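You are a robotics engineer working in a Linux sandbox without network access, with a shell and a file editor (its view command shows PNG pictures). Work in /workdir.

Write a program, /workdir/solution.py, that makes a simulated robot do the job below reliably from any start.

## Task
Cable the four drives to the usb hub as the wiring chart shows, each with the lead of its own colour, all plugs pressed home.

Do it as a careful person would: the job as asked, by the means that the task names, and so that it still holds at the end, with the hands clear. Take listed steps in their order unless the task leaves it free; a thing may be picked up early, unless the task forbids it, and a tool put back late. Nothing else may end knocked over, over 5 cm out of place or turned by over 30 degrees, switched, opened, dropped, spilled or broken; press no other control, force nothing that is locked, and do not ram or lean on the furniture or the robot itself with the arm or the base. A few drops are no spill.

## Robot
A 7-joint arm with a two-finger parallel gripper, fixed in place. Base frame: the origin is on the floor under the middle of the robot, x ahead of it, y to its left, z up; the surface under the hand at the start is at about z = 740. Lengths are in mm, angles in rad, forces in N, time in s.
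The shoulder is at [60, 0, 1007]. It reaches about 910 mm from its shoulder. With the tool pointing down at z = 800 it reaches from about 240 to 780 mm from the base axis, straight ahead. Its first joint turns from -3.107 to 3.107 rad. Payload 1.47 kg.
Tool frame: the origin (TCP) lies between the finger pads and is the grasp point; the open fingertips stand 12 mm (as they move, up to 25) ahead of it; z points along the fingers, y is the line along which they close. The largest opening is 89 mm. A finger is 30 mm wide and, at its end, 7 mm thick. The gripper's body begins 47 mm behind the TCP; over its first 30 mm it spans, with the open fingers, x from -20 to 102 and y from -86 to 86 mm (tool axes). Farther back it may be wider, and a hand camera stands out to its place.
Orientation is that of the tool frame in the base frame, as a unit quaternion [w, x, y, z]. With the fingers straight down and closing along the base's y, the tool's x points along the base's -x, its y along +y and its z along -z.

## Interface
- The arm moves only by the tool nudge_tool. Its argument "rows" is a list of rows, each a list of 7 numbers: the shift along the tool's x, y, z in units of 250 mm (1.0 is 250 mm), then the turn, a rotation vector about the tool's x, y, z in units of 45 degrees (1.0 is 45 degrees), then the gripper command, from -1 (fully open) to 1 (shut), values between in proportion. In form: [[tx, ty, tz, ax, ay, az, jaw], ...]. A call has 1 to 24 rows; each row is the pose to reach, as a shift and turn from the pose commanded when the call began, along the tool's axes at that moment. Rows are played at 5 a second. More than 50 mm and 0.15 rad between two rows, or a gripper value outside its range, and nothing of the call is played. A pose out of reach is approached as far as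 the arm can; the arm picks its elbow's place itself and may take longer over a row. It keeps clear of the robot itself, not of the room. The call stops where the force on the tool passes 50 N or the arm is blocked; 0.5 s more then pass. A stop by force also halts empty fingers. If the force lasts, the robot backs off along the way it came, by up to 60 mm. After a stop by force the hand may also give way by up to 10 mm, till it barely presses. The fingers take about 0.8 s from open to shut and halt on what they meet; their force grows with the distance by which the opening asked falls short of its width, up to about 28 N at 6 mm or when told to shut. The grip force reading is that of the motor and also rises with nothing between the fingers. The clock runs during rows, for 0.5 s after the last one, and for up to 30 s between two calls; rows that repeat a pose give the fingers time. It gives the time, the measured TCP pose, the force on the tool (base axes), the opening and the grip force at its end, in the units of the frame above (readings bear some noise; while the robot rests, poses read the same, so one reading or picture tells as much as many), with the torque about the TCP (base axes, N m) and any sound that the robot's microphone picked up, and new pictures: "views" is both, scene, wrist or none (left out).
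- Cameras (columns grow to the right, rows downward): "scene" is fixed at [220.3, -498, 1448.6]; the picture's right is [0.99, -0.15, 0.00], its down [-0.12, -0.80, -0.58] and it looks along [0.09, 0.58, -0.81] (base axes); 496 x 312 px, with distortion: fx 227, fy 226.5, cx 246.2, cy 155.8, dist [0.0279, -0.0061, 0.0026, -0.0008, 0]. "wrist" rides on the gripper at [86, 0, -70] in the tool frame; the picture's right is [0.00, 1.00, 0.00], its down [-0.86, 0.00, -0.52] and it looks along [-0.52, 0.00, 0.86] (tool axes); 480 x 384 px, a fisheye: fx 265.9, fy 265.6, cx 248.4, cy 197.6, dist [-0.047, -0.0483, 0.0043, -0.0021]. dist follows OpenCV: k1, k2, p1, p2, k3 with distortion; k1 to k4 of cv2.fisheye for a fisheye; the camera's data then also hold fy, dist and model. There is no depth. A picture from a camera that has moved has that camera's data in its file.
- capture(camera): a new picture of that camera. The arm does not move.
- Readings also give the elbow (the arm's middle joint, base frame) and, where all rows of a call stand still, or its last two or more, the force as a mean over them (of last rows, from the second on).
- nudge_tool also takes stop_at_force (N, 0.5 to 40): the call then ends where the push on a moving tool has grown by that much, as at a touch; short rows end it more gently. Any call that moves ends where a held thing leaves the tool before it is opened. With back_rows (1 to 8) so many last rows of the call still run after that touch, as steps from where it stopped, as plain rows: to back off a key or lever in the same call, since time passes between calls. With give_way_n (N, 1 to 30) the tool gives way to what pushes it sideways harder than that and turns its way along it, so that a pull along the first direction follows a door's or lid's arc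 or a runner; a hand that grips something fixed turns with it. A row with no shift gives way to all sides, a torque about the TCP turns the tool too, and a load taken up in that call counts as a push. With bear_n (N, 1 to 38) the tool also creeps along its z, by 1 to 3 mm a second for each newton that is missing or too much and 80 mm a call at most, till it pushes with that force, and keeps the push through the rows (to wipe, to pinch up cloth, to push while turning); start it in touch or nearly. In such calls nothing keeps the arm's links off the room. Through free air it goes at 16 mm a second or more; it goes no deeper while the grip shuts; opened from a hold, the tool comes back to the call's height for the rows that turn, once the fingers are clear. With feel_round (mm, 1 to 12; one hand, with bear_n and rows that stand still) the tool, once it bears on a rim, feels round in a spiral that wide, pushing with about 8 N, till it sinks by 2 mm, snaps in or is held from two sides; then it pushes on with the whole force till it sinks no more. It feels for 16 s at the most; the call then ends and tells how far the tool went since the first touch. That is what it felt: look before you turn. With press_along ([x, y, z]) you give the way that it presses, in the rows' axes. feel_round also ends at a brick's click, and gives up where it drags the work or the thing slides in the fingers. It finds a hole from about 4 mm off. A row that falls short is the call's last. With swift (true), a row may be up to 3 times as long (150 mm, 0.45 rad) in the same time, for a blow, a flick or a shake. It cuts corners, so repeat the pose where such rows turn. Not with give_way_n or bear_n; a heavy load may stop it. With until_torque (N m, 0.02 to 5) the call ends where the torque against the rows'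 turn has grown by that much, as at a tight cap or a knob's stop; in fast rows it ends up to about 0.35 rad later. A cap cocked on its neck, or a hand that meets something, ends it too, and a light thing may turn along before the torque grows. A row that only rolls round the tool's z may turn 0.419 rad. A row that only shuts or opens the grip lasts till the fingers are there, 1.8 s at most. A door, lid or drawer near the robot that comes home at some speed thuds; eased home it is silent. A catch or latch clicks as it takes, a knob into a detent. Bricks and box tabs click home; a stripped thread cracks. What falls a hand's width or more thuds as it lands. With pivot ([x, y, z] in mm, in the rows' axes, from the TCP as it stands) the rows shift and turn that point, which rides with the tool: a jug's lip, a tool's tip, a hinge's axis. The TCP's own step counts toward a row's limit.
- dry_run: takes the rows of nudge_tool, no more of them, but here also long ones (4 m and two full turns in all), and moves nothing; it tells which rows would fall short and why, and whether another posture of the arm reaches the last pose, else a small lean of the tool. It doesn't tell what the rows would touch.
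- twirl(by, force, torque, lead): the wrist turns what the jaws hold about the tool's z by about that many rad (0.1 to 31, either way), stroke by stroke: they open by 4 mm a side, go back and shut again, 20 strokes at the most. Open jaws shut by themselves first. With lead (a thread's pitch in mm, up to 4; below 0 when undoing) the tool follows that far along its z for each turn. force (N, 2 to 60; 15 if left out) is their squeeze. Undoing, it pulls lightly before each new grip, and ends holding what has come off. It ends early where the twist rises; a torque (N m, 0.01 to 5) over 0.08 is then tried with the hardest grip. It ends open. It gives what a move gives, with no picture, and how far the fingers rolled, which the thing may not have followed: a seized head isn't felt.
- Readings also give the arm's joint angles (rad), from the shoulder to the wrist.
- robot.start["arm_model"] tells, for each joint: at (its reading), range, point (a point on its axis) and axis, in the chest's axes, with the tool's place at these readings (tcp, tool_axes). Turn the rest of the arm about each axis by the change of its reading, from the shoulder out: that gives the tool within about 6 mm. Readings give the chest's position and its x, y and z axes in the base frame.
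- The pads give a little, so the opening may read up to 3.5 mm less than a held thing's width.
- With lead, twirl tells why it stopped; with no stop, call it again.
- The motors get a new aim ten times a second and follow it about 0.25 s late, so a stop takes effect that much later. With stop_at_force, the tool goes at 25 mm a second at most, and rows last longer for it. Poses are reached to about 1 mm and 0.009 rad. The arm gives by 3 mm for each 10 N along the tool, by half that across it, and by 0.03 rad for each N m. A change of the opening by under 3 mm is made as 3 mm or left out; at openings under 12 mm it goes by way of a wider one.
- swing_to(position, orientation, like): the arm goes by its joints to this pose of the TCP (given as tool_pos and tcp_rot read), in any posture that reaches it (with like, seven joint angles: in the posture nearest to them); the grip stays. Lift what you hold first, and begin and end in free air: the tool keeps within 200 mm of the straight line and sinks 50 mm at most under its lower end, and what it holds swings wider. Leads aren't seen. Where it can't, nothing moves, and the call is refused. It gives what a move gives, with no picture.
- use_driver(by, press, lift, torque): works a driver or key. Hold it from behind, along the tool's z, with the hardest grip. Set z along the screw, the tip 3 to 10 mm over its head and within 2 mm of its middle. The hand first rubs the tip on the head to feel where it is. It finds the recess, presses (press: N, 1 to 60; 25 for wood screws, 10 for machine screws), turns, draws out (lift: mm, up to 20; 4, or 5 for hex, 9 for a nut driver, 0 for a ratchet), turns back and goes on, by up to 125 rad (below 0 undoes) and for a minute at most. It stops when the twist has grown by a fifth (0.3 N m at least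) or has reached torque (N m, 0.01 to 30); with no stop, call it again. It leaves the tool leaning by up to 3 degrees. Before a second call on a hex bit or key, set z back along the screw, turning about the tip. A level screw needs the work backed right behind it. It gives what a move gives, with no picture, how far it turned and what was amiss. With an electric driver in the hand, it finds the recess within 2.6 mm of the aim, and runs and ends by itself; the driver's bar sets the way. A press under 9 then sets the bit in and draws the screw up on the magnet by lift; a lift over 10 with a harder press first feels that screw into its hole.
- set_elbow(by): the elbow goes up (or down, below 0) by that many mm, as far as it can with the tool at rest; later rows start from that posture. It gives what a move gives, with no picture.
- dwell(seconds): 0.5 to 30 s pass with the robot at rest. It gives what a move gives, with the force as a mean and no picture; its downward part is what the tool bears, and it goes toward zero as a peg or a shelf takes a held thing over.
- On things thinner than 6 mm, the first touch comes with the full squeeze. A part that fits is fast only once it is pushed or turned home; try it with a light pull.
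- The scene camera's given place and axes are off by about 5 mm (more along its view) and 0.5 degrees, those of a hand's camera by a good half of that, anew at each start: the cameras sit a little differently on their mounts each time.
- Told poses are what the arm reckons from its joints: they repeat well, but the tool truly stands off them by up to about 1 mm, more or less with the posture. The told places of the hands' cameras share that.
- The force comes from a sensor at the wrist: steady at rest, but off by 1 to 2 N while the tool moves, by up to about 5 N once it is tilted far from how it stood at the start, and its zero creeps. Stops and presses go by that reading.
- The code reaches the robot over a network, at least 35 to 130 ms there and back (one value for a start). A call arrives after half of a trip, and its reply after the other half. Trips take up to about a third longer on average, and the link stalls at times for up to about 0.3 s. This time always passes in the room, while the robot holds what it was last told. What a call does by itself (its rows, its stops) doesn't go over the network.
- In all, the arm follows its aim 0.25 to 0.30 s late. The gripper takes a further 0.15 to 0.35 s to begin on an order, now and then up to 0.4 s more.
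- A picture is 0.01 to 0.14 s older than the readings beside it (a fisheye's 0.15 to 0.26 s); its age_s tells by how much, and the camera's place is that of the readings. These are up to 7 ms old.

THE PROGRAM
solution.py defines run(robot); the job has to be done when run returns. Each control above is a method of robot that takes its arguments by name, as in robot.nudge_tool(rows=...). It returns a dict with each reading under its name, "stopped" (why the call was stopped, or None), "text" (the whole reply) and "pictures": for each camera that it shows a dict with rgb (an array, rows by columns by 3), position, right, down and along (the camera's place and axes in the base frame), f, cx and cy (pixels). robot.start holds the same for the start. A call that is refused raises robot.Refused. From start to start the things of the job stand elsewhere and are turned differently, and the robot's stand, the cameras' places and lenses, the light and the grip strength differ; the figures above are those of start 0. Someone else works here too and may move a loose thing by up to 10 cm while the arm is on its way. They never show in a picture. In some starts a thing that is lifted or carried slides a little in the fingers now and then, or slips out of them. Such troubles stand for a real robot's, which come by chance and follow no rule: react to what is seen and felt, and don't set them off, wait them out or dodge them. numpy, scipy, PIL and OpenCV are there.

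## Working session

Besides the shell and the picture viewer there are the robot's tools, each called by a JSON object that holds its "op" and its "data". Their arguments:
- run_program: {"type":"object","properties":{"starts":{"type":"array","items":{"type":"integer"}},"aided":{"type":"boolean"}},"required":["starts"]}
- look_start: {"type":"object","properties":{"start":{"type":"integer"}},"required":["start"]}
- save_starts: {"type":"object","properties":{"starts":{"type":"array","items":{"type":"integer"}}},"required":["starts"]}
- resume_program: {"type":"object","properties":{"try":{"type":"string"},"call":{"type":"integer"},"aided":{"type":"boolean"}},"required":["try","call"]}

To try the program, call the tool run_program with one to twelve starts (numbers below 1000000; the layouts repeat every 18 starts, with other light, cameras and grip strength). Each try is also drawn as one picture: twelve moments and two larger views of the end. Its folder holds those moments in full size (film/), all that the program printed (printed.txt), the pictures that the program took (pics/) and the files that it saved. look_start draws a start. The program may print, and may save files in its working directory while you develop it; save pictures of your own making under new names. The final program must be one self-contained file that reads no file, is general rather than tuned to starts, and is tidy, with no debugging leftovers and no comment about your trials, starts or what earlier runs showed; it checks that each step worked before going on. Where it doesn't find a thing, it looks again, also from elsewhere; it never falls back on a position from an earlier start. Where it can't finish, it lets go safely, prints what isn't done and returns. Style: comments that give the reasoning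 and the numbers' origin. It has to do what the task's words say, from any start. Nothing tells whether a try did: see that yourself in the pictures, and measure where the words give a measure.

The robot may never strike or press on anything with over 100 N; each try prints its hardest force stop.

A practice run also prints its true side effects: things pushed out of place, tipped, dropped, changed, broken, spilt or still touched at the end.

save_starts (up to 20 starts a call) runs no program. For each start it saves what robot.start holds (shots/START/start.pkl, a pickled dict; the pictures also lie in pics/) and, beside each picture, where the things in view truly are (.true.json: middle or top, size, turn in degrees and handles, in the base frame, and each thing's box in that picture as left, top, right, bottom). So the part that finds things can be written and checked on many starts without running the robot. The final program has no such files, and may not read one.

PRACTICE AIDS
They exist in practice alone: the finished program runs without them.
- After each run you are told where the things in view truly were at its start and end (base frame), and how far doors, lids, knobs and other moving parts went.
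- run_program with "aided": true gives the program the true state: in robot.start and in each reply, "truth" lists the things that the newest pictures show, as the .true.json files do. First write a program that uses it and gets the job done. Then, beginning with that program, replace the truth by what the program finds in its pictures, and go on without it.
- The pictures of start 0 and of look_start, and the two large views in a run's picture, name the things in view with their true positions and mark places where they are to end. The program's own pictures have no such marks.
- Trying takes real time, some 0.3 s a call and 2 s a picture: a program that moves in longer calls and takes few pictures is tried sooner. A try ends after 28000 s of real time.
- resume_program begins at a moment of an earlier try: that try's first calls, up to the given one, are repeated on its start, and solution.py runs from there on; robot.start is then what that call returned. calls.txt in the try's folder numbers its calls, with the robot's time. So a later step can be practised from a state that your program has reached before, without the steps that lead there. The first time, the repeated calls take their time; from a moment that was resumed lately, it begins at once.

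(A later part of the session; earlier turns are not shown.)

```bash
cd /workdir && cat src/e_plan.py
```

```text
# ---------------------------------------------------------------- planning

class Hold:
    """One way of holding a plug. `tool` is the hand's pose in the plug's axes. `roll` (quarter
    turns) picks the face that the hand comes from, and the fingers lean toward the tip by `lean`
    degrees. They take either the body, with their lowest corner level with its far face, or the
    neck, with that corner `depth` past the axis. The body slips at about 27 N, which some ports
    need and more; held by the neck, the plug bears on the fingers with its shoulders."""

    def __init__(self, lean, depth, camera_ahead, roll):
        self.lean, self.by_neck, self.camera_ahead, self.roll = lean, depth is not None, camera_ahead, roll
        self.width, height = (PLUG_THICK, PLUG_WIDTH) if roll % 2 else (PLUG_WIDTH, PLUG_THICK)
        self.opening = self.width + GRASP_PLAY
        along, rise = FINGER_HALF * np.cos(np.radians(lean)), FINGER_HALF * abs(np.sin(np.radians(lean)))
        self.cost = 0.01 * abs(lean - 50) + roll % 2
        if not camera_ahead:                        # it sees the plug from behind, the worse the more it leans
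            self.cost += 1 + 0.08 * max(lean, 0)
        if self.by_neck:
            def front(level_):                      # how far the fingertips reach forward up to a level
                return along * min((level_ + depth) / (rise + 1e-9) - 1, 1)

            self.width, back = NECK_WIDTH, SHELL + BODY + 1.5 + front(height / 2)
            self.contact = PLUG_LENGTH - back + front(0)
            self.cost += 0.2 * (NECK - self.contact) + 1.5 * (lean == 0)     # held square, the plug tilts most easily
        else:
            # The lowest corner is on the body, and the shell stays free to enter a port.
            back = max(SHELL + 1 + along, 28 - along) if lean >= 0 else 16 + along
            depth, self.contact = height / 2 - TIP_CLEARANCE, BODY
            self.cost += 3
        R = leaning(0, lean) if camera_ahead else leaning(np.pi, -lean)
        fingertips = np.array([-back, 0, rise - depth])
        self.tool = Pose(np.zeros(3), turn([roll * np.pi / 2, 0, 0])) @ Pose(fingertips - FINGER_TIP * R[:, 2], R)
        self.plug = self.tool.inverse()
        self.name = f"{'N' if self.by_neck else 'B'}{lean}/{depth:.0f}{'a' if camera_ahead else 'b'}{roll}"   # DBG
    def __repr__(self): return self.name   # DBG


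# Lean and depth: the deeper holds of the neck are for a plug whose cable has raised its tail.
HOLD_SHAPES = ([(lean, None) for lean in (-40, -20, 0, 15, 30, 40, 50)]
               + [(0, 3.8), (45, 3.8), (52, 3.8), (58, 3.8), (48, 8), (58, 8), (68, 8),
                  (15, 12), (22, 15), (30, 17.5), (38, 19.5), (45, 21), (60, 23.5)])
HOLDS = [hold for hold in (Hold(*shape, camera_ahead, roll) for shape in HOLD_SHAPES
                           for camera_ahead in (True, False) for roll in range(4)) if hold.contact > 3.4]
# A first plug's way down to its port: how far inside the free plug's landing place, how high over
# the table, and its dip. The free plug hangs 300 mm lower and 80 mm farther out. It stands on its
# tip at the second halt; the last 60 mm topple it and drag it onto its flat face.
LAYING = ((20, 380, 0.5), (20, 295, 0.7), (120, 200, 1.0))


@dataclasses.dataclass
class Step:
    """Take `plug` in `hold` at the stand `grasp` to the stand `goal`: its port in the row `name`, or
    without one a place on the table. A lead's first plug leaves the other end lying in the direction
    `away` from its port. Without a plug, the lead is fetched by its cable."""
    cost: float
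    colour: int
    plug: Pose = None
    hold: Hold = None
    grasp: Stand = None
    goal: Stand = None
    name: str = None
    away: np.ndarray = None


def cheapest(options):
    """The stand or step of least cost; None if none is possible."""
    return min((option for option in options if option and np.isfinite(option.cost)), key=lambda option: option.cost, default=None)


def stand_off(tool, distance=55):
    """Where the hand comes from to take a plug."""
    return tool.shifted(unit(UP - 2 * tool.z) * distance)


def jaws(tool, gap):
    """The ends of the fingers and the space between them."""
    return Box((-FINGER_HALF, -gap / 2 - 7, -20), (FINGER_HALF, gap / 2 + 7, FINGER_TIP), tool)


def bend_of(plug):
    """Where the stiff cable can first be taken as bent."""
    return plug.at(PLUG_TAIL - [25, 0, 0])


class Planner:
    """Weighs poses and ways by how near they bring the arm to what is on the bench."""

    def __init__(self, kinematics, bench):
        self.kinematics, self.bench = kinematics, bench
        self.dice = np.random.default_rng(0)
        self.laid = []                              # (colour, place) where plugs have been laid down before

    def _balls(self, postures, gap):
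        """The hand's, wrist's and forearm's balls from the TCP, for each posture, and their radii."""
        p, R, joints, _ = self.kinematics.forward(postures)
        hand = hand_balls(gap)
        links = np.stack([joints[:, 5] + share * (joints[:, 3] - joints[:, 5]) for share in (0, 0.3, 0.6, 1)], axis=1)
        return (np.concatenate([hand[:, :3] @ R.transpose(0, 2, 1), links - p[:, None]], axis=1),
                np.r_[hand[:, 3], 60, 60, 70, 70])

    def _gaps(self, centres, radii):
        """How far balls are from solid things, from the table and from cables."""
        cables = cKDTree(np.vstack(self.bench.cables)).query(centres, distance_upper_bound=70)[0]
        return self.bench.room(centres) - radii, centres[..., 2] - self.bench.table - radii, cables - radii

    def weigh(self, poses, gap, cable_cost=0.006):
        """A Stand for each pose; its cost is infinite where the arm cannot be there."""
        if not poses:
            return []
        postures, cost = self.kinematics.postures(poses)
        offsets, radii = self._balls(postures, gap)
        solid, table, cable = self._gaps(np.array([pose.p for pose in poses])[:, None] + offsets, radii)
        fingers = np.minimum(solid, table + 5)[:, :FINGER_BALLS].min(axis=1)    # they may touch the table
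        rest = np.minimum(solid, table)[:, FINGER_BALLS:].min(axis=1)
        cost += 0.3 * np.maximum(4 - fingers, 0) + 0.1 * np.maximum(15 - rest, 0)
        cost += cable_cost * np.maximum(6 - cable[:, FINGER_BALLS:], 0).sum(axis=1)
        cost[(fingers < -0.5) | (rest < 4)] = np.inf
        return [Stand(*entry) for entry in zip(poses, postures, cost, cable.min(axis=1))]

    def pick(self, poses, gap, extra_costs, limit=np.inf):
        """The best Stand for one of several poses in free air that would all serve. It keeps well
        clear of the cables, which catch in the fingers' knuckles."""
        stands = self.weigh(poses, gap, 0.03)
        for stand, extra in zip(stands, extra_costs):
            stand.cost += extra + 0.25 * max(0, 25 - stand.clearance)
        best = cheapest(stands)
        if not best or best.cost > limit:
            raise Trouble("a pose is out of reach")
        return best

    def beside(self, stand, pose):
        """The Stand for a pose near that of `stand`."""
        postures, _ = self.kinematics.solve(pose.p[None], pose.R[None], stand.posture[None], rounds=12)
        return Stand(pose, postures[0])

    def grasps(self, plug, colour, present=True):
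        """{hold: stand} for the holds in which a plug can be taken. Unless that is its `present` place,
        its own cable will lie otherwise than now."""
        holds = [hold for hold in HOLDS if (plug @ hold.tool).z[2] < -0.2 and abs((plug @ hold.tool).y[2]) < 0.75
                 and self.headroom(plug @ hold.tool, hold.opening, plug) > (-0.5 if hold.by_neck else -5)]
        own, cable = Box((-PLUG_LENGTH - 60, -15, -15), (5, 15, 15), plug), self.bench.cables[colour][:None if present else 0]
        strays = np.vstack([cable[own.distance(cable) > 0], self.bench.other_cables(colour)])
        near = cKDTree(cable[np.linalg.norm(cable - plug.p, axis=1) < 190])     # a push on this part tilts the plug
        found = {}
        for gap in sorted({hold.opening for hold in holds}):
            kind, balls = [hold for hold in holds if hold.opening == gap], hand_balls(gap)[FINGER_BALLS:]
            tools = [self.off_ground(plug @ hold.tool, gap, plug) for hold in kind]
            stands = self.weigh(tools + [stand_off(tool) for tool in tools], gap, 0.02)
            for hold, stand, before in zip(kind, stands, stands[len(kind):]):
                pinched = min(0.3 * np.sum(jaws(stand.pose, gap).distance(strays) < CABLE_RADIUS), 4)
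                pushed = np.clip(np.max(balls[:, 3] + CABLE_RADIUS - near.query(stand.pose.at(balls[:, :3]))[0]), 0, 12)
                raised = (stand.pose.p - (plug @ hold.tool).p)[2]
                stand.cost = max(stand.cost, before.cost) + pinched + 0.35 * pushed + 0.5 * raised
                if np.isfinite(stand.cost):
                    found[hold] = stand
        return found

    def off_ground(self, tool, gap, plug):
        """The pose, raised as far as is needed to keep the fingers off what lies under the plug."""
        return tool.shifted(UP * max(0, TIP_CLEARANCE - self.headroom(tool, gap, plug)))

    def headroom(self, tool, gap, plug):
        return jaws(tool, gap).corners()[:, 2].min() - self.bench.ground(plug.p)

    def winding(self, start, end, hold, anchor):
        """The cost of how far the cable, which runs to `anchor`, is wound round the hand once the
        plug has been carried from one stand to another."""
        sides = self.kinematics.forward(np.linspace(start.posture, end.posture, 8))[1][:, :, 1]
        backs = np.cross(sides, UP if hold.camera_ahead else -UP)
        leads = (anchor - np.linspace(start.pose.p, end.pose.p, 8)) * [1, 1, 0]
        angle = abs(np.unwrap(np.arctan2((leads * sides).sum(axis=1), (leads * backs).sum(axis=1)))[-1])
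        return 0.3 * angle + 2 * max(0, angle - 1.7) ** 2

    def seatings(self, colour, name, ways, holds):
        """Steps, so far without a grasp, that set a plug into its port in a row."""
        pairs = list(itertools.product(holds, ways))
        tools = [standing(self.bench.port(colour, name), way).shifted(-UP * SHELL) @ hold.tool for hold, way in pairs]
        return [Step(hold.cost + stand.cost, colour, hold=hold, goal=Stand(stand.pose.shifted(UP * SHELL), stand.posture), name=name)
                for (hold, _), stand in zip(pairs, self.weigh(tools, 12)) if stand.pose.z[2] < 0.05 and np.isfinite(stand.cost)]

    def next_seatings(self, colour):
        """The seatings for a lead's next plug. Those of a first plug also bear the cost of what they
        leave to do: the hand leans to one side of the bench and the free end lies on the other."""
        names = self.bench.open_ports(colour)
        seconds = [self.seatings(colour, name, (1, -1), HOLDS) for name in names]
        if len(names) == 1:
            return seconds[0]
        holds = [hold for hold in HOLDS if hold.by_neck and hold.camera_ahead and hold.lean >= 45 and not hold.roll]
        firsts = []
        for (name, later), side in itertools.product(zip(names, seconds[::-1]), (1, -1)):
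            cost, free = min(self.landings(colour, name, side), key=lambda landing: landing[0])
            second = self.insertion(later, self.grasps(free, colour, False), bend_of(standing(self.bench.port(colour, name))))
            away = level(heading_of(free.x))
            DBG2('   first', COLOURS[colour], name, side, round(cost, 1), away @ self.bench.site.R, second and (round(second.cost, 1), second.hold))
            firsts += [dataclasses.replace(step, cost=step.cost + cost + (second.cost if second else 12), away=away)
                       for step in self.seatings(colour, name, [-side], holds)]
        return firsts

    def landed(self, colour, name, away):
        """How the free plug lies when its lead arches from its port in a row in the direction `away`."""
        distance, dip = LANDING[name]
        plug = plug_at(self.bench.port(colour, name).p + distance * away, heading_of(away), dip)
        return plug.shifted(UP * (self.bench.table - lowest(plug)))

    def landings(self, colour, name, side):
        """(cost, pose) on one side for the free plug of a lead that is plugged into a row. They lie
        beside the hub, where the table is clear."""
        site = self.bench.site
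        skews = (np.arange(-60, 61, 30) - site.local(self.bench.port(colour, name).p)[1]) / LANDING[name][0]
        return self.rated(colour, name, [self.landed(colour, name, site.R @ unit([side * np.sqrt(max(1 - skew ** 2, 0.1)), skew, 0]))
                                         for skew in skews])

    def rated(self, colour, name, plugs):
        """(cost, pose) for poses of that free plug. Straight along the row the cable is not twisted,
        and it should pass clear of the finished leads."""
        bench, others = self.bench, cKDTree(self.bench.other_cables(colour)[:, :2])
        port = bench.port(colour, name)
        arches = [[bench.port(c, name).p for name in bench.rows] for c in range(4) if not bench.open_ports(c)]
        for plug in plugs:
            place = plug.at(PLUG_MIDDLE)
            away = level(heading_of(place - port.p))
            trail = np.linspace(port.p + 30 * away, place, 30)
            squeeze = min([np.hypot(*(trail - end).T[:2]).min() for arch in arches for end in arch], default=99)
            yield (4 * (away @ bench.site.y) ** 2 + 0.08 * max(0, 90 - bench.room(place + UP * 20))
                   + 0.05 * max(0, 40 - others.query(place[:2])[0]) + 0.15 * max(0, 15 - squeeze)
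                   + 4 * sum(crossing(port.p, place, *arch) for arch in arches)), plug

    def insertion(self, seatings, grasps, anchor):
        """The best Step that joins one of the grasps to one of the seatings, or None."""
        steps = [dataclasses.replace(step, cost=step.cost + grasps[step.hold].cost, grasp=grasps[step.hold])
                 for step in seatings if step.hold in grasps]
        for step in steps:
            if step.away is None:
                step.cost += self.winding(step.grasp, step.goal, step.hold, anchor)
            else:                                   # it is turned away from the robot as it is lifted; then the lead hangs free
                step.cost += 1 - (step.grasp.pose @ step.hold.plug).x @ self.bench.site.y
        return cheapest(steps)

    def twists(self, tool, port):
        """The angles by which there is room to turn the hand about a port."""
        found = [0.0]
        for side in (1, -1):
            angles = side * TWIST * np.arange(1, 5)
            stands = self.weigh([tool.turned(UP * angle, port.p) for angle in angles], NECK_WIDTH)
            found += angles[np.isfinite(np.cumsum([stand.cost for stand in stands]))].tolist()
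        return found

    def entries(self, colour, tool, port):
        """Shifts of the hand from `tool`, at which the tip is on the port, to places from which to go
        straight down; the best first. The tip would trap a cable that passes over the port, so it
        then goes down beside that cable and pushes it away sideways."""
        cables = port.local(self.bench.other_cables(colour))
        cables = cables[cables[:, 2] > -CABLE_RADIUS]

        def gaps(x, y):                             # from the shell to each point of cable, seen from above
            return np.linalg.norm(np.maximum(np.abs(cables[:, :2] - [x, y]) - SHELL_HALF, 0), axis=1)

        def entry(x, y):
            clear = np.sort(np.r_[gaps(x, y), [np.inf] * 3])[2]      # two points may be specks
            height = max(cables[np.minimum(gaps(0, 0), gaps(x, y)) < 15, 2] + 6, default=0) if clear < 15 or y else 0
            shift = port.R @ [x, y, np.clip(height, 2 * HOVER if y else HOVER, 90)]
            stand, = self.weigh([tool.shifted([*shift[:2], SKIM])], NECK_WIDTH)
            return stand.cost + max(0, (13 if y else 9) - clear) + 0.15 * np.hypot(x, y), shift.tolist()

        found = [entry(0, 0)] + [min(entry(x, side * y) for x in (0, -8, 8) for y in (14, 21, 28)) for side in (1, -1)]
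        DBG('  entries', [(round(cost, 1), (shift @ port.R).round().tolist()) for cost, shift in sorted(found)])
        return [np.array(shift) for cost, shift in sorted(found) if np.isfinite(cost)] or [UP * HOVER]

    def halts(self, step):
        """The stands by which a plug is carried. With a first plug the lead is lifted till it hangs,
        taken round the front of the hub, and let down so that its free end falls outward. A second
        plug goes over the lead's fixed end, so that the cable is not wound round other leads."""
        site, fixed = self.bench.site, self.bench.fixed_end(step.colour)

        def halt(place, heading, dip):
            home = unit((self.kinematics.shoulder - place) * [1, 1, 0])
            changes = list(itertools.product((0, -40, 40), (0, 45, 90), (0, -0.4, 0.4, -0.8, 0.8), (0, -0.35, 0.35, 0.7)))
            return self.pick([plug_at(place + UP * rise + home * nearer, heading + turned, dip + dipped) @ step.hold.tool
                              for rise, nearer, turned, dipped in changes], NECK_WIDTH, np.abs(changes) @ [0.02, 0.03, 2, 1])

        if step.away is not None:
            foot = np.array([*self.landed(step.colour, step.name, step.away).at(PLUG_MIDDLE)[:2], self.bench.table])
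            inward, x = heading_of(-step.away), site.local(step.plug.p)[0]
            sides = [np.sign(x), -np.sign(x)] if x * (step.away @ site.x) < 0 else [np.sign(x)]
            return ([halt(site.at([200 * side, 10, HANG]), heading_of(site.y), 0.45) for side in sides]
                    + [halt(foot - step.away * inside + UP * height, inward, dip) for inside, height, dip in LAYING])
        if not fixed or not step.name and (step.plug.p - fixed.p)[:2] @ (step.goal.pose.p - fixed.p)[:2] > 0:
            return []
        posture = 0.6 * step.grasp.posture + 0.4 * step.goal.posture
        R = self.kinematics.forward(posture[None])[1][0]
        tail = bend_of(fixed) + UP * 150 + 60 * unit((step.plug.p - fixed.p) * [1, 1, 0])
        places = tail - R @ bend_of(step.hold.plug) + np.outer((0, 25, 50, 75), unit(self.kinematics.shoulder - tail) - 0.5 * UP)
        postures, good = self.kinematics.solve(places, np.array([R] * len(places)), [posture] * len(places), rounds=16)
        return [Stand(Pose(place, R), q) for place, q in zip(places[good], postures[good])][:1]

    def brushes(self, start, end, gap):
        """Whether the hand comes near a raised cable on the straight way between two stands."""
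        offsets, radii = self._balls(np.linspace(start.posture, end.posture, 12), gap)
        points = np.vstack(self.bench.cables)
        raised = cKDTree(points[points[:, 2] > self.bench.table + 20])
        return np.min(raised.query(np.linspace(start.pose.p, end.pose.p, 12)[:, None] + offsets)[0] - radii) < 20

    def route(self, start, end, gap, hold=None, anchor=None, pull_cost=1.0):
        """Stands that lead from `start` to `end` over two corners, which are found by trying many.
        A held plug should stay within the cable's reach of `anchor`."""
        postures = np.linspace(start.posture, end.posture, 21)
        places, axes, joints, _ = self.kinematics.forward(postures)
        wrists = joints[:, 5] - places
        offsets, radii = self._balls(postures, gap)
        keep = np.r_[0:FINGER_BALLS:3, FINGER_BALLS:len(radii)]
        offsets, radii = offsets[:, keep], radii[keep]
        if hold:
            offsets = np.concatenate([offsets, hold.plug.at([[-5, 0, 0], PLUG_MIDDLE]) @ axes.transpose(0, 2, 1)], axis=1)
            radii = np.r_[radii, 8, 9]
        ends = np.array([[*start.pose.p, 0], [*end.pose.p, 20]])        # place, and index of the posture

        def costs(corners):
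            knots = np.concatenate([np.broadcast_to(ends[:1], (len(corners), 1, 4)), corners,
                                    np.broadcast_to(ends[1:], (len(corners), 1, 4))], axis=1)
            legs = np.diff(knots, axis=1)
            way = (knots[:, :-1, None] + legs[:, :, None] * np.linspace(0.125, 1, 8)[:, None]).reshape(len(knots), -1, 4)
            strides = np.repeat(np.linalg.norm(legs * [1, 1, 1, 6], axis=2), 8, axis=1) / 8
            turned = np.rint(way[..., 3]).astype(int)
            solid, table, cable = self._gaps(way[:, :, None, :3] + offsets[turned], radii)
            room = np.minimum(solid, table).min(axis=2)
            cost = 0.3 + 0.05 * np.maximum(22 - room, 0) ** 2 + 0.03 * np.maximum(15 - cable, 0).sum(axis=2)
            stretch = np.linalg.norm(way[..., :3] + wrists[turned] - self.kinematics.shoulder, axis=2)
            cost += 0.02 * (stretch - np.clip(stretch, 200, 620)) ** 2      # beyond, the elbow is folded or straight
            cost = (cost * strides).sum(axis=1) + 500 * np.maximum(6 - room.min(axis=1), 0)
            if anchor is not None:
                lead = way[..., :3] + (axes @ bend_of(hold.plug))[turned] - anchor
                swept = self._gaps(anchor + lead[:, :, None] * np.array([0.3, 0.5, 0.7, 0.9])[:, None], 0)[2]
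                cost += (0.03 * np.maximum(22 - swept, 0).sum(axis=2) * strides).sum(axis=1)
                span = np.linalg.norm(lead, axis=2)
                cost += pull_cost * np.maximum(span.max(axis=1) - np.maximum(CABLE_REACH, span[:, -1]), 0) ** 2
            return cost, room.min(axis=1)

        straight = np.linspace(*ends, 4)[1:3]
        if costs(straight[None])[0][0] < 0.3 * np.linalg.norm((ends[1] - ends[0]) * [1, 1, 1, 6]) + 5:
            return [end]
        tries = np.array([straight] + [[[*ends[0, :2], z, 0], [*ends[1, :2], z, 20]]
                                       for z in self.bench.table + np.arange(80, 360, 30)])
        for spread in (70, 50, 30, 15):
            tries = np.concatenate([tries, tries[self.dice.integers(len(tries), size=60)]
                                    + self.dice.normal(size=(60, 2, 4)) * spread * [1, 1, 0.7, 0.1]])
            tries[..., 3] = np.sort(np.clip(np.rint(tries[..., 3]), 0, 20))
            tries = tries[np.argsort(costs(tries)[0])[:6]]
        for corners, room in zip(tries, costs(tries)[1]):
            turned = corners[:, 3].astype(int)
            solved, good = self.kinematics.solve(corners[:, :3], axes[turned], postures[turned], rounds=16)
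            if good.all() and room > 0:
                DBG('  route', self.bench.site.local(corners[:, :3]).round().tolist(), turned, round(room), costs(corners[None])[0].round())
                return [Stand(Pose(p, R), q) for p, R, q in zip(corners[:, :3], axes[turned], solved)] + [end]
        raise Trouble("no free way was found for the arm")

    def resting_places(self, colour, now, anchor):
        """(cost, pose) of places where a plug, which is `now` elsewhere, would stay as it is laid down."""
        site, others = self.bench.site, cKDTree(self.bench.other_cables(colour)[:, :2])
        for name in self.bench.rows:
            if (colour, name) in self.bench.seated:
                # The cable keeps a bow that it has been given, so it is surest to swing it round as it is.
                swung = [plug_at(now.at(PLUG_MIDDLE), heading_of(now.x), np.arcsin(-now.x[2])).turned(UP * angle, anchor)
                         for angle in np.radians(range(20, 360, 20)) if lowest(now) < self.bench.table + 3]
                swung = [plug.shifted(UP * (self.bench.table - lowest(plug))) for plug in swung if -70 < site.local(plug.p)[1] < 150]
                return [*self.rated(colour, name, swung),
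                        *((cost + 2, plug) for side in (1, -1) for cost, plug in self.landings(colour, name, side))]
        places = []
        for x, y, heading in itertools.product(range(-240, 241, 20), range(-40, 221, 20), np.radians(range(0, 360, 20))):
            if abs(x) >= 140:                       # beside the hub and the drives, where the leads lay
                plug = plug_at(site.at([x, y, PLUG_THICK / 2]), heading_of(site.x) + heading)
                reach = bend_of(plug) - anchor
                kink = abs(wrap(heading_of(plug.x) - heading_of(reach)))         # it would spring back from that
                slack = CABLE_REACH - np.linalg.norm(reach)
                if slack > 0 and kink < 1.2:
                    crowd = max(0, 40 - others.query(plug.at(PLUG_MIDDLE)[:2])[0])
                    places.append((0.08 * crowd + kink ** 2 + 0.01 * slack, plug))
        return sorted(places, key=lambda place: place[0])[:150:3]

    def staging(self, colour, now, seatings, grasps, anchor):
        """The best Step that lays a plug down where it can then be taken for one of the seatings, or None."""
        holds = [hold for hold in grasps if not hold.by_neck]
        steps = []
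        for cost, plug in self.resting_places(colour, now, anchor):
            cost += 3 * sum(c == colour and np.linalg.norm(place - plug.p) < 45 for c, place in self.laid)
            later = self.insertion(seatings, self.grasps(plug, colour, False), anchor)
            tools = [plug @ Pose(UP * (PLUG_WIDTH - PLUG_THICK) / 2 * (hold.roll % 2), turn([-hold.roll * np.pi / 2, 0, 0]))
                     @ hold.tool for hold in holds if later]
            steps += [Step(cost + later.cost + grasps[hold].cost + stand.cost + 0.01 * abs(hold.lean)
                           + self.winding(grasps[hold], stand, hold, anchor), colour, hold=hold, grasp=grasps[hold], goal=stand)
                      for hold, stand in zip(holds, self.weigh(tools, PLUG_WIDTH + GRASP_PLAY)) if np.isfinite(stand.cost)]
        return cheapest(steps)

    def cable_pieces(self, colour, root):
        """(place, direction, length of cable from `root`) for clear, fairly level pieces of a lead."""
        cable, places, tangents = self.bench.cables[colour], [root], [UP]
        for point in cable:
            patch = cable[np.linalg.norm(cable - point, axis=1) < 12]
            place = patch.mean(axis=0)
            if len(patch) >= 10 and np.linalg.norm(places - place, axis=1).min() > 10:
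                _, spread, axes = np.linalg.svd(patch - place, full_matrices=False)
                if spread[1] < 0.5 * spread[0]:
                    places.append(place)
                    tangents.append(axes[0])
        lengths, before = shortest_path(minimum_spanning_tree(distance_matrix(places, places)), directed=False,
                                        indices=0, return_predecessors=True)
        return [(place, tangent * np.sign(tangent @ (place - places[i])), length)
                for place, tangent, length, i in zip(places, tangents, lengths, before) if abs(tangent[2]) < 0.75]

    def fetching(self, colour):
        """How to draw a lead out to the side by its cable: the stands at which the hand pinches it,
        passes over the bench, and lets go."""
        bench, site, fixed = self.bench, self.bench.site, self.bench.fixed_end(colour)
        root = fixed.at(PLUG_TAIL) if fixed else site.at([0, 90, 50])
        ways = []
        for (place, tangent, length), turned, ahead in itertools.product(
                self.cable_pieces(colour, root), np.radians([0, 30, -30, 180, 150, -150]), (1, -1)):
            radius, out = min(0.8 * length, CABLE_REACH) if fixed else CABLE_REACH, site.R @ level(turned)
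            goal = root + radius * out
            R = leaning(heading_of(ahead * tangent), 0)
            pinch = self.off_ground(Pose(place + UP * (FINGER_TIP - 10), R), CABLE_GAP, Pose(place, R))
            cost = (0.05 * max(0, 210 - abs(site.local(goal)[0])) + 0.01 * np.linalg.norm(goal - place) + 2 * self.dice.random()
                    + np.sum(jaws(pinch, CABLE_GAP).distance(bench.other_cables(colour)) < CABLE_RADIUS))
            top = root + UP * radius if fixed else (place + goal) / 2 + UP * 150
            if radius > 80 and -30 < site.local(goal)[1] < 130:
                ways.append((cost, pinch, top, Pose(goal + UP * 20, leaning(heading_of(ahead * out), 0))))
        plans = [(cost + start.cost + end.cost + 0.5 * np.abs(start.posture - end.posture).max(), start, top, end)
                 for (cost, _, top, _), start, end in zip(ways, *(self.weigh([way[k] for way in ways], CABLE_GAP) for k in (1, 3)))]
        cost, start, top, end = min(plans, key=lambda plan: plan[0], default=[np.inf] * 4)
        if cost > 15:                               # as where another lead lies between the fingers
            raise Trouble(f"the {COLOURS[colour]} lead cannot be taken")
        halfway = (start.posture + end.posture) / 2
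        DBG('FETCH', COLOURS[colour], round(cost, 1), site.local(start.pose.p), site.local(end.pose.p))
        return start, self.beside(Stand(None, halfway), Pose(top + UP * 15, self.kinematics.forward(halfway[None])[1][0])), end
```

```bash
cd /workdir && ls; ls dev; cat dev/resume.py; cat dev/build.sh; cat dev/sum.sh; cat dev/t35.py; cat dev/lib.py
```

```text
__pycache__
dev
lay.py
pics
runs
shots
solution.py
src
src_030
src_031
src_032
src_v1
start0
v
base0.py
build.sh
crop.py
devtail.py
e1.py
e2.py
e3.py
e4.py
e5.py
e6.py
e7.py
e8.py
e9.py
ed.py
ev.py
fake.py
forces.py
ih.py
ih_data.py
lay18.py
lib.py
mos.py
pecks.py
pics.py
pk.py
porterr.py
porterr2.py
push.py
resume.py
rt.py
rt2.py
s1.py
seatz.py
show.sh
sum.sh
sv.py
t1.py
t10.py
t11.py
t12.py
t13.py
t14.py
t2.py
t20.py
t21.py
t3.py
t30.py
t31.py
t32.py
t33.py
t34.py
t35.py
t4.py
t5.py
t6.py
t7.py
t8.py
t9.py
t_det.py
t_dip.py
t_dir.py
t_hub.py
t_over.py
t_roll.py
t_why.py
x.py
x1.py
x2.py
zoom.py

def restore(robot, run, call, jaw):
    import pickle
    st = pickle.load(open(f"/workdir/shots/{int(run.split('start')[1]) % 18}/start.pkl", 'rb'))
    try: st = pickle.load(open(f'/workdir/runs/{run}/start.pkl', 'rb'))
    except Exception: pass
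    robot.start = dict(robot.start); robot.start.setdefault('arm_model', st['arm_model'])
    job = Job(robot); job.arm.jaw = jaw
    SS = pickle.load(open(f'/workdir/runs/{run}/states.pkl', 'rb')); import glob; L = [e for f in sorted(glob.glob(f'/workdir/runs/{run}/log*.pkl')) for e in pickle.load(open(f,'rb'))]
    prints = None
    for S in (SS[0], [s for s in SS if s[0] <= call][-1]):
        job.mount = S[2]; job.set_rows({k: Pose(*v) for k, v in S[3].items()}); b = job.bench
        b.chart = Box((-240, -85, -10), (180, 245, 0), Pose(*S[4])); b.seated = S[5]; b.port_of = {'hub': [2, 0, 3, 1], 'bank': [0, 1, 2, 3]}
        views = []
        for n, r in L[S[1] - 6:S[1]]:
            w, *xyz = r['tcp_rot']; v = View(r['pictures']['wrist'], job.mount); b.shade(v, Pose(r['tool_pos'], Rotation.from_quat([*xyz, w]).as_matrix()), r['finger_gap']); views.append(v)
        if prints is None: b.note_prints(views); prints = b.prints
    b.prints = prints; b.update(views, 0)
    return job
def which(robot, cases):
    import re
    for case in cases:
        for l in open(f'/workdir/runs/{case[0]}/trace.txt'):
            if int(l.split()[0]) > case[1]: break
            p = eval(re.search(r'p=(\[.*?\])', l)[1])
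        if np.linalg.norm(np.subtract(p, robot.start['tool_pos'])) < 6: return case
#!/bin/bash
# dev/build.sh [extra.py]: dev build with logging;  dev/build.sh final: clean build
cd /workdir
if [ "$1" = final ]; then cat src/*.py | grep -v 'DBG' > solution.py; else cat src/*.py $1 dev/devtail.py > solution.py; fi
python3 -m py_compile solution.py && wc -l solution.py
#!/bin/bash
# one line per step
G="DO|TROUBLE|Error|searched|REFUSED|SURVEY|withdrawn|peck|FETCH" W=200 /workdir/dev/show.sh "$@" | python3 -c "
import sys,re
n=0;old=set()
for l in sys.stdin:
    l=l.strip()
    if 'peck' in l: n+=1; continue
    if n: print(f' p{n}',end=''); n=0
    if l.startswith('=='): print('\n'+l,end=''); old=set()
    elif 'SURVEY' in l:
        s=set(re.findall(r\"'(\w\w)'\",l)); print(''.join(' +'+x for x in s-old)+''.join(' LOST-'+x for x in old-s),end=''); old=s
    elif ' DO ' in l: w=l.split(); print('\n'+w[0],w[2][0]+w[3][0],w[4],w[5] if w[5]!='direct' else '',w[-1],end='')
    else: print(' |',re.sub(r'TROUBLE |the | as on a plug|stopped in row.*|where it had been','',l)[:90],end='')
print()"
exec(open('/workdir/dev/lib.py').read())
for run_ in sys.argv[1:]:
    L=load(run_); S=pickle.load(open(f'/workdir/runs/{run_}/states.pkl','rb')); print(run_)
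    for s in S:
        b,mount,k=state(run_,s[0]); b.port_of=s[6]
        V=[mkview(b,mount,r) for _,r in L[k-6:k]]; out=''
        for c,name in sorted(b.seated,key=lambda s:s[::-1])[::-1]:
            p=standing(b.port(c,name)).shifted(-UP*SHELL); fit=PlugFit(V,c,p.at(PLUG_MIDDLE))
            if not fit.windows: continue
            m=fit.refine(p,UP,np.zeros((0,3))); out+=f' {COLOURS[c][0]}{name[0]} {m.plug.p[2]-p.p[2]:4.1f} ({m.overlap:.2f})'
        print(s[0],out)
import glob,pickle,time,sys
for f in sorted(glob.glob('/workdir/src/*.py')): exec(compile(open(f).read(),f,'exec'))
np.set_printoptions(precision=1,suppress=True,linewidth=200,legacy='1.25')
def load(run): return [e for f in sorted(glob.glob(f'/workdir/runs/{run}/log*.pkl')) for e in pickle.load(open(f,'rb'))]
def draw_box(im,v,b,col,sc=1):
    c=b.corners()
    for i in range(8):
        for k in (1,2,4):
            if not i&k:
                p=v.project(np.linspace(c[i],c[i|k],12)); p=p[p[:,0]>-500]
                if len(p)>1: cv2.polylines(im,[(((p+.5)*sc-.5)*16).astype(np.int32)],False,col,1,cv2.LINE_AA,4)
def big(v,sc): return cv2.resize(np.ascontiguousarray(v.rgb[:,:,::-1]),None,fx=sc,fy=sc,interpolation=cv2.INTER_CUBIC)
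def mosaic(ims,cols):
    h=max(i.shape[0] for i in ims); w=max(i.shape[1] for i in ims)
    out=np.zeros((h*((len(ims)+cols-1)//cols),w*cols,3),np.uint8)
    for k,i in enumerate(ims): out[k//cols*h:k//cols*h+i.shape[0],k%cols*w:k%cols*w+i.shape[1]]=i
    cv2.imwrite('/workdir/v/m.png',out)
def things(L):
    T={}
    for n,r in L:
        for t in r.get('truth',[]): T[t['name']]=t
    return T
def tpose(t): return Pose.flat([*t['centre'][:2],740],np.radians(t['yaw']))
VERB=False
def DBG(*a):
    if VERB: print(*a)
def toolpose(r): w,*xyz=r['tcp_rot']; return Pose(r['tool_pos'],Rotation.from_quat([*xyz,w]).as_matrix())
def perr(plug,truth,c):
    T=[t for t in truth if t['name']==COLOURS[c]+' usb plug']; m=plug.at([-22,0,0])
    t=min(T,key=lambda t:np.linalg.norm(t['centre']-m))
    return f"{COLOURS[c][0]} d{m-t['centre']} yaw{(np.degrees(heading_of(plug.y))-t['yaw']+90)%180-90:.0f} dip{np.degrees(np.arcsin(-plug.x[2])):.0f}/{90-t['tilt']} roll{np.degrees(np.arcsin(plug.y[2])):.0f}"
def DBG2(*a): DBG(*a)
def state(run,call):
    S=[s for s in pickle.load(open(f'/workdir/runs/{run}/states.pkl','rb')) if s[0]<=call][-1]
    b=Bench({k:Pose(*v) for k,v in S[3].items()}); b.chart=Box((-240,-85,-10),(180,245,0),Pose(*S[4])); b.seated=set(S[5]); b.port_of={'hub':[2,0,3,1],'bank':[0,1,2,3]}
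    return b,S[2][:6],S[1]
def mkview(b,mount,r):
    v=View(r['pictures']['wrist'],mount); b.shade(v,toolpose(r),r['finger_gap']); return v
```

```bash
cd /workdir && cat dev/dbg*.py | head -120; cat dev/pecks.py; cat dev/show.sh; cat dev/ed.py
```

```text
import glob,re,sys
run,a,b=sys.argv[1],int(sys.argv[2]) if len(sys.argv)>2 else 0,int(sys.argv[3]) if len(sys.argv)>3 else 99999
for f in sorted(glob.glob(f'/workdir/runs/{run}/dbg.txt')):
    print('==',f.split('/')[-2],end='')
    for l in open(f):
        if not l.startswith('[') or not a<=int(l[1:l.index(']')])<=b: continue
        l=re.sub(r'\[ ','[',re.sub(' +',' ',l.strip())); w=l.split()
        if ' DO ' in l and 'Stage' not in l and 'Fetch' not in l: print('\n'+' '.join(w[:5]),end='')
        elif ' peck ' in l: print(f"\n  {w[0]} ({w[2]},{w[3]})",end='')
        elif ' touch ' in l and 'free' in l: print(' T'+re.search(r'touch (\[.*?\])',l)[1],end='')
        elif 'sink' in l: F=re.search(r'\[(-?[\d.]+) (-?[\d.]+) (-?[\d.]+)',l[8:]); print(f" {float(F[3]):.0f}:{w[3]}"+(f"<{float(F[1]):.0f},{float(F[2]):.0f}>" if max(abs(float(F[1])),abs(float(F[2])))>3.4 else '')+('!' if 'True' in l else ''),end='')
        elif 'twist' in l: print(' t'+w[-1].replace('0.','.'),end='')
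        elif len(w)>1 and w[1].startswith('true'): print(' |',' '.join(w[1:]),end='')
    print()
#!/bin/bash
# show.sh RUN [from] [to] : condensed log
for f in /workdir/runs/$1*/dbg.txt; do echo "== $(basename $(dirname $f))"; awk -v a=${2:-0} -v b=${3:-99999} '{n=substr($1,2)+0} (n>=a && n<=b) || $1 !~ /^\[/' $f | grep -vE "^\[[0-9]+\]     [rgyb] | route |chart " | grep -E "${G:-.}" | sed -E 's/ +/ /g; s/\[ /[/g' | cut -c1-${W:-150}; done
def sub(f,*pairs):
    f='/workdir/src/'+f; s=open(f).read()
    for a,b in zip(pairs[::2],pairs[1::2]):
        assert a in s,(f,a); s=s.replace(a,b)
    open(f,'w').write(s)
def between(f,a,b,new):
    f='/workdir/src/'+f; s=open(f).read(); i=s.index(a); j=s.index(b,i) if b else len(s); open(f,'w').write(s[:i]+new+s[j:])cat: 'dev/dbg*.py': No such file or directory
```

```bash
cd /workdir && cat dev/devtail.py; cat dev/sv.py; cat dev/pics.py
```

```text
# ---- dev only
import pickle, time, traceback
np.set_printoptions(precision=1, suppress=True, linewidth=200, legacy='1.25') if np.__version__[0]=='2' else np.set_printoptions(precision=1, suppress=True, linewidth=200)
LOG = []; STATES = []; TRUTH = []
def DBG(*a): print(f'[{SPY.n}]', *a, file=OUT, flush=True)
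def DBG2(*a): pass
def DBG_SHOT(): SPY.capture(camera='wrist')
def DBG_PLUG(plug, c, back=1):
    T = [t for n, r in LOG[-back:] for t in r.get('truth') or [] if t['name'] == COLOURS[c] + ' usb plug']; m = plug.at([-22, 0, 0])
    s = f"dip{np.degrees(np.arcsin(-plug.x[2])):.0f} roll{np.degrees(np.arcsin(plug.y[2])):.0f}"
    if not T: return s
    t = min(T, key=lambda t: np.linalg.norm(t['centre'] - m))
    return f"err{(m - t['centre']) @ plug.R} tdip{90 - t['tilt']} " + s
def DBG_HELD(near, c):
    if 'truth' not in SPY.start: return ''
    T = [t for t in SPY.capture(camera='wrist').get('truth') or [] if t['name'] == COLOURS[c] + ' usb plug']
    if not T: return ''
    t = min(T, key=lambda t: np.linalg.norm(t['centre'] - near.p)); return f"true{near.local(t['centre']) + [22,0,0]} tilt{t['tilt']} yaw{(t['yaw']-np.degrees(heading_of(near.y))+90)%180-90:.0f}"
def DBG_SURVEY(job, views):
    b = job.bench; STATES.append((SPY.n, len(LOG), job.mount, {k: (r.p, r.R) for k, r in b.rows.items()}, (b.chart.pose.p, b.chart.pose.R), set(b.seated), b.port_of))
    DBG('SURVEY t', SPY.last['clock'], 'hub', b.rows['hub'].at([0, HUB_MIDDLE, 0]), round(np.degrees(heading_of(b.rows['hub'].x)), 1), 'bank', b.rows['bank'].at([0, BANK_MIDDLE, 0]), sorted(COLOURS[c][0] + n[0] for c, n in b.seated))
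    for c in range(4):
        if b.plugs[c]: DBG('   ', COLOURS[c][0], ' | '.join(f"{b.site.local(p.at(PLUG_MIDDLE)).round()} h{np.degrees(heading_of(p.x @ b.site.R)):.0f} {DBG_PLUG(p, c, 6)}" for p in b.plugs[c]))
class Spy:
    def __init__(s, robot): s.r = robot; s.start = robot.start; s.Refused = robot.Refused; s.last = robot.start; s.n = 0
    def __getattr__(s, name):
        def call(**kw):
            r = getattr(s.r, name)(**kw); s.n += 1
            if 'tool_pos' in r: s.last = r
            if name == 'capture':
                LOG.append((str(s.n), dict(r, **{k: s.last[k] for k in ('tool_pos', 'tcp_rot', 'finger_gap', 'joint angles')})))
            else:
                TRACE.write(f"{s.n} {name[:5]} t={r.get('clock')} p={r.get('tool_pos')} F={r.get('force')} T={r.get('ft_torque')} gap={r.get('finger_gap')} q={np.round(r.get('joint angles',0),1).tolist()} {r.get('heard') or ''} {(r['stopped'] or '')[:70]}\n"); TRACE.flush()
            return r
        return call
_run = run
def run(robot):
    global SPY, TRACE, OUT
    pickle.dump(dict(robot.start), open('start.pkl', 'wb')); TRACE = open('trace.txt', 'w'); OUT = open('dbg.txt', 'w'); SPY = Spy(robot); t = time.time()
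    try: _run(SPY)
    except Exception: DBG(traceback.format_exc()); print('CRASH')
    finally:
        [pickle.dump(LOG[k:k + 55], open(f'log_{k // 55:02d}.pkl', 'wb')) for k in range(0, len(LOG), 55)]; pickle.dump(STATES, open('states.pkl', 'wb')); TRACE.close(); print('real', round(time.time() - t), 'cpu', round(time.process_time()))
def DBG_CARRY(job, step):
    return
    r = SPY.capture(camera='scene'); LOG.pop(); s = job.bench.site
    DBG('  carry', s.local(job.arm.pose.p).round(), [(s.local(t['centre']).round().tolist(), t['tilt']) for t in r.get('truth') or [] if t['name'] == COLOURS[step.colour] + ' usb plug' and np.linalg.norm(t['centre'] - job.arm.pose.p) > 80])
# sv.py cols scale RUN:call:side ... : the survey picture nearest to the given side (l, r, L, R = far, c)
exec(open('/workdir/dev/lib.py').read())
ims=[]; cache={}
for spec in sys.argv[3:]:
    run,call,sides=spec.split(':'); run=run if 'start' in run else run.replace('_','_start')
    L=cache.setdefault(run,None) or load(run); cache[run]=L; b,mount,k=state(run,int(call))
    for s in sides:
        w=b.site.at({'l':(-220,0,300),'r':(220,0,300),'L':(-160,190,300),'R':(160,190,300),'c':(0,-20,380),'C':(0,150,380)}[s])
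        n,r=min(L[k-6:k],key=lambda e:np.linalg.norm(e[1]['pictures']['wrist']['position']-w))
        im=cv2.resize(np.ascontiguousarray(r['pictures']['wrist']['rgb'][:300,20:470,::-1]),None,fx=float(sys.argv[2]),fy=float(sys.argv[2]),interpolation=cv2.INTER_CUBIC)
        cv2.putText(im,run[9:]+':'+call,(5,20),0,0.6,(0,0,255),2); ims.append(im)
mosaic(ims,int(sys.argv[1]))
# pics.py scale cols crop RUN:n,n RUN:n ...
exec(open('/workdir/dev/lib.py').read())
sc,cols=float(sys.argv[1]),int(sys.argv[2]); crop=[int(v) for v in sys.argv[3].split(',')] if sys.argv[3]!='-' else None; ims=[]
for spec in sys.argv[4:]:
    run,ns=spec.split(':'); L=load(run)
    for n in ns.split(','):
        a,b=(n.split('-')*2)[:2]
        for k,r in L:
            if int(a)<=int(k)<=int(b):
                im=np.ascontiguousarray(list(r['pictures'].values())[0]['rgb'][:,:,::-1])
                if crop: im=im[crop[1]:crop[3],crop[0]:crop[2]]
                im=cv2.resize(im,None,fx=sc,fy=sc,interpolation=cv2.INTER_CUBIC); cv2.putText(im,run[9:]+':'+k,(5,20),0,0.6,(0,0,255),2); ims.append(im)
mosaic(ims,cols)
```

```bash
cd /workdir && python3 dev/pecks.py '032_start121' | cut -c1-420; python3 dev/pecks.py '032_start112' | cut -c1-420;  python3 dev/pecks.py '032_start109' | cut -c1-420; cat dev/seatz.py
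```

```text
== 032_start121
[66] DO yellow hub N52/4a0
  [103] (0,0) T[-0.5 0. -1.9] 11:0.3 t.12 13:1.1 20:1.2 t-.12 14:1.3 24:2.1 31:2.3 t-.24 14:2.0 24:2.2<4,-5> 34:2.4<5,-8> t-.36 15:1.1<5,-3>
  [131] (2.2,0) T[-0.3 0.2 -2.3] 17:0.2<1,-4> t.12 14:-0.1 t-.12 11:1.2 22:1.4<4,-7> t-.24 14:2.0<2,-5> 25:2.4<4,-9> t-.36 12:3.8<3,-4> 13:7.8<4,-4>!
[187] DO yellow bank N52/4a0
[248] DO yellow bank N15/12a0
  [268] (0,0) T[0.9 0.1 -0.3] 14:1.4 15:8.6!
[301] DO green bank N58/4a0
  [345] (0,0) T[-0.1 -0.1 0.3] 13:0.2 t.12 12:0.6 t-.12 12:0.7 t-.24 12:0.9 23:1.1 t.24 11:3.0 24:3.4<-0,-4> 32:3.5<-1,-6> 44:4.1<-3,-8> t.36 11:4.7<-4,-4> 15:10.3<-5,-4>!
[407] DO green hub N22/15a0
  [442] (0,0) T[-0.1 0.4 -0.9] 18:1.7 14:8.9!
[472] DO blue hub N45/4a0
  [514] (0,0) T[-1.1 0. -0.9] 15:2.1 17:9.0!
[599] DO blue bank N45/21a0
  [626] (0,0) T[0.1 0.1 -0.6] 13:0.1 t.12 14:2.3 10:7.8!
[660] DO red hub N52/4a0
  [706] (0,0) T[0.2 0.4 -0.3] 14:1.0 22:1.4 t.12 14:1.4 24:1.6 t-.12 11:2.8 11:7.0 t-.24 10:15.2 12:14.9
  [732] (2.2,0)
[761] DO red hub N48/8a0
  [802] (0,0) T[0.6 0.1 -0.1] 12:0.3 t.12 15:0.4 t-.12 15:0.3 t-.24 14:0.5 t.24 16:0.7<1,-4> t.36 17:0.8<1,-4> t-.36 15:1.1 24:1.3<0,-4> t-.48 14:1.6 24:1.8<0,-4>
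  [833] (2.2,0) T[-0.1 0.1 -1.4] 12:0.2 t.12 16:0.3 t-.12 15:0.7 t-.24 15:0.7 t.24 14:1.5 22:1.8 34:3.1 t.36 16:2.0 25:2.2 31:2.7<4,-0> t.48 13:2.4 22:2.5<5,-0> 32:2.7<4,-0>
  [865] (-2.2,0) T[-1. 0.7 -2.6] 12:0.3 t.12 14:0.7 t-.12 16:0.6 t-.24 17:0.8<-1,-4> t.24 17:0.8<4,-3> t.36 16:1.0<4,-3> 24:1.1<4,-3> t-.36 13:1.9 22:2.1<2,-4> 31:5.0<8,-7> t-.48 13:5.1<4,-1> 23:5.8<8,-4> 22:15.5
  [903] (0,-2) T[0.1 0.2 -7.7] 12:8.2 23:9.5 32:10.0 42:11.6<5,-4> t.12 13:9.5 23:10.3<-1,-4> 32:10.4<-1,-5> 43:10.7<-0,-8> t.24 14:9.2<-1,-5> 21:10.1<-1,-5> 32:10.6<-2,-5> 41:10.8<-2,-8> t-.12 12:9.6 25:11.0 35:11.6<4,-3> 43:12.5<4,-3> t-.24 11:10.6 21:11.5 32:11.9 43:13.0<6,-2> t-.36 12:12.9 21:14.0 31:15.6<5,-5> t-.48 7:14.8
  [951] (0,2) T[0.7 -0.2 -10. ] 13:11.6 17:16.3 t.12 6:16.2
[1015] DO red hub N45/21a0
[1064] DO red bank N60/24a0
[1280] DO red hub N58/4a0
[1328] DO red hub N58/4a0
  [1367] (0,0) T[-0.2 0.3 -1. ] 14:2.2 21:4.7 18:10.0!
[1407] DO red bank B15/4a0
[1440] DO red bank B15/4a0
  [1467] (0,0) T[0.1 -0.1 0.3] 11:2.5 17:8.0!
== 032_start112
[72] DO blue hub N58/4a0
  [110] (0,0) T[0.4 0.4 -1.8] 12:3.5 11:8.4!
[147] DO blue bank N45/4a0
  [170] (0,0) T[0. 0.4 -1. ] 12:2.7 24:5.0 23:9.9!
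[203] DO yellow bank N45/4a0
  [235] (0,0) T[-0.1 -0.1 -0.8] 14:1.0 21:1.2 t.12 12:1.0 13:4.4 t-.12 11:4.3 18:8.3!
[286] DO yellow hub N30/18a0
  [309] (0,0) T[-0.3 0.2 -2.1] 17:0.7 t.12 15:0.9 t-.12 15:1.2 18:8.0!
[390] DO red hub N58/4a0
  [429] (0,0) T[-0.1 0.3 0.6] 15:0.8 t.12 15:1.1 25:1.2 t-.12 12:3.1 23:6.7 22:10.7!
[480] DO red bank N0/4a0
  [508] (0,0) T[0.3 0.4 0.7] 13:6.4 22:7.3 34:11.6<-8,-4> 41:11.8<-10,-4> t.12 13:11.1 22:11.4 32:11.9<-5,-6> 41:12.2<-6,-7> t.24 16:11.4<0,-5> 25:11.7<-1,-6> 33:12.0<-2,-7> 42:12.4<-5,-9> t.36 16:11.8<0,-6> 23:12.0<-1,-5> 34:12.5<-3,-9> 43:12.9<-4,-10> t.48 14:11.8 23:12.1<0,-5> 33:13.0<-2,-9> 5:27.1<-4,-3>
  [548] (2.2,0) T[-0.2 0.2 -9.7] 5:17.8<-6,-0>
  [561] (-2.2,0) T[0.4 -0.5 -9.8] 1:15.5
  [571] (0,-2) T[-0.2 0. -9.8] 3:15.2
  [583] (0,2) T[-0.1 0.4 -9.8] 3:15.2
[664] DO red bank N22/15a0
[840] DO green hub N45/4a0
  [877] (0,0) T[-0.7 -0.1 -0.5] 13:0.4 t.12 12:4.9 10:9.1!
[932] DO green bank N38/20a0
  [955] (0,0) T[-0.2 0.3 -1.6] 14:1.0 14:8.1!
[1074] DO red bank B15/4a0
[1161] DO red bank B30/4a0
[1250] DO red bank N38/20a3
[1617] DO red bank N45/21a3
[1944] DO red bank N30/18a3
[1989] DO red bank B15/4a0
  [2015] (0,0) T[-0.5 0.1 0.2] 11:1.2 24:2.1<-3,-4> 32:10.5<-5,-3> 45:12.2<-6,-2> t.12 14:11.9 23:12.2 33:12.7<1,-4> 45:12.9 t.24 15:12.1 25:12.4 33:12.7 43:12.9<4,-1> t.36 16:12.4 23:12.6 32:12.7 42:12.9 t.48 16:12.4 25:12.6 33:12.8 43:13.0 43:13.7
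== 032_start109
[65] DO blue hub N58/4a0
  [97] (0,0) T[-0.5 0.3 -0.6] 10:2.1 21:4.7 19:10.1!
[139] DO blue bank N15/12a0
  [166] (0,0) T[-0.2 0.5 -1.1] 11:3.1 16:7.6!
[201] DO yellow bank N52/4a0
  [233] (0,0) T[-0.8 0.3 -1.5] 11:0.2 t.12 12:1.8 14:8.6!
[279] DO yellow hub N60/24a0
[340] DO yellow hub N38/20a0
  [370] (0,0) T[-0.3 -0. -1.2] 13:1.6 15:8.4!
[444] DO red hub N52/4a0
  [478] (0,0) T[0.1 0.6 2.2] 12:1.5 16:9.2!
[522] DO red bank N58/4a0
  [547] (0,0) T[-0.4 0.9 1. ] 11:-0.8 t.12 11:-0.6 t-.12 12:-0.3 t-.24 11:-0.3 t.24 11:-0.2 21:-0.3 t.36 11:-0.2 20:-0.2 t-.36 11:-0.2 21:0.1 t-.48 11:0.1 20:0.0 t.48 11:-0.1 22:-0.1
  [600] (2.2,0) T[-0.5 0.7 1.5] 12:0.2<1,-4> t.12 12:0.2<2,-5> t-.12 13:0.0 t-.24 11:0.1 t.24 11:0.0<3,-4> t.36 10:0.2<4,-5>
  [630] (-2.2,0) T[-0.2 0. 0.3] 12:-0.1 t.12 11:-0.1 t-.12 12:1.0 21:1.3 t-.24 10:0.6 21:0.5<5,-4> t-.36 12:0.5
  [661] (0,-2) T[-0.3 0.1 -0.5] 11:0.1 t.12 11:-0.2 t-.12 12:0.0 t-.24 12:-0.1 t.24 12:-0.1
  [687] (0,2) T[0. -0.1 -0.3] 11:0.1 t.12 11:0.1<3,-4> t-.12 11:0.3 t-.24 12:0.4 t.24 11:2.2<3,-4> 21:3.2 31:9.4 34:9.9!
[783] DO green hub N45/4a0
[838] DO green hub N45/21a0
[882] DO green hub N68/8a0
  [921] (0,0) T[-0.2 0.1 -1.6] 10:1.0 22:1.2 t.12 13:0.6 t-.12 13:1.9<-0,-4> 22:2.2 15:9.8!
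[970] DO green bank B50/7a3
  [1002] (0,0) T[-0.1 0. -1.2] 12:2.3<1,-5> 21:5.3<2,-8> 22:7.8<2,-7>!
exec(open('/workdir/dev/lib.py').read())
for f in sorted(glob.glob(f'/workdir/runs/{sys.argv[1]}/states.pkl')):
    run=f.split('/')[-2]; L=load(run)
    try: b,m,k=state(run,100)
    except IndexError: continue
    print(run)
    for c in range(4):
        for name in b.rows:
            p=b.port(c,name); out=[]
            for n,r in L:
                for t in r.get('truth') or []:
                    if t['name']==COLOURS[c]+' usb plug' and np.linalg.norm(p.at([0,0,13])-t['centre'])<6:
                        s=(t['centre'][2],t['tilt'])
                        if not out or out[-1][1]!=s: out.append((n,s))
            if any(s[0] not in (801,843) for n,s in out): print(' ',COLOURS[c][0]+name[0],' '.join(f"{n}:{s[0]:.0f}/{s[1]}" for n,s in out[:12]))
```

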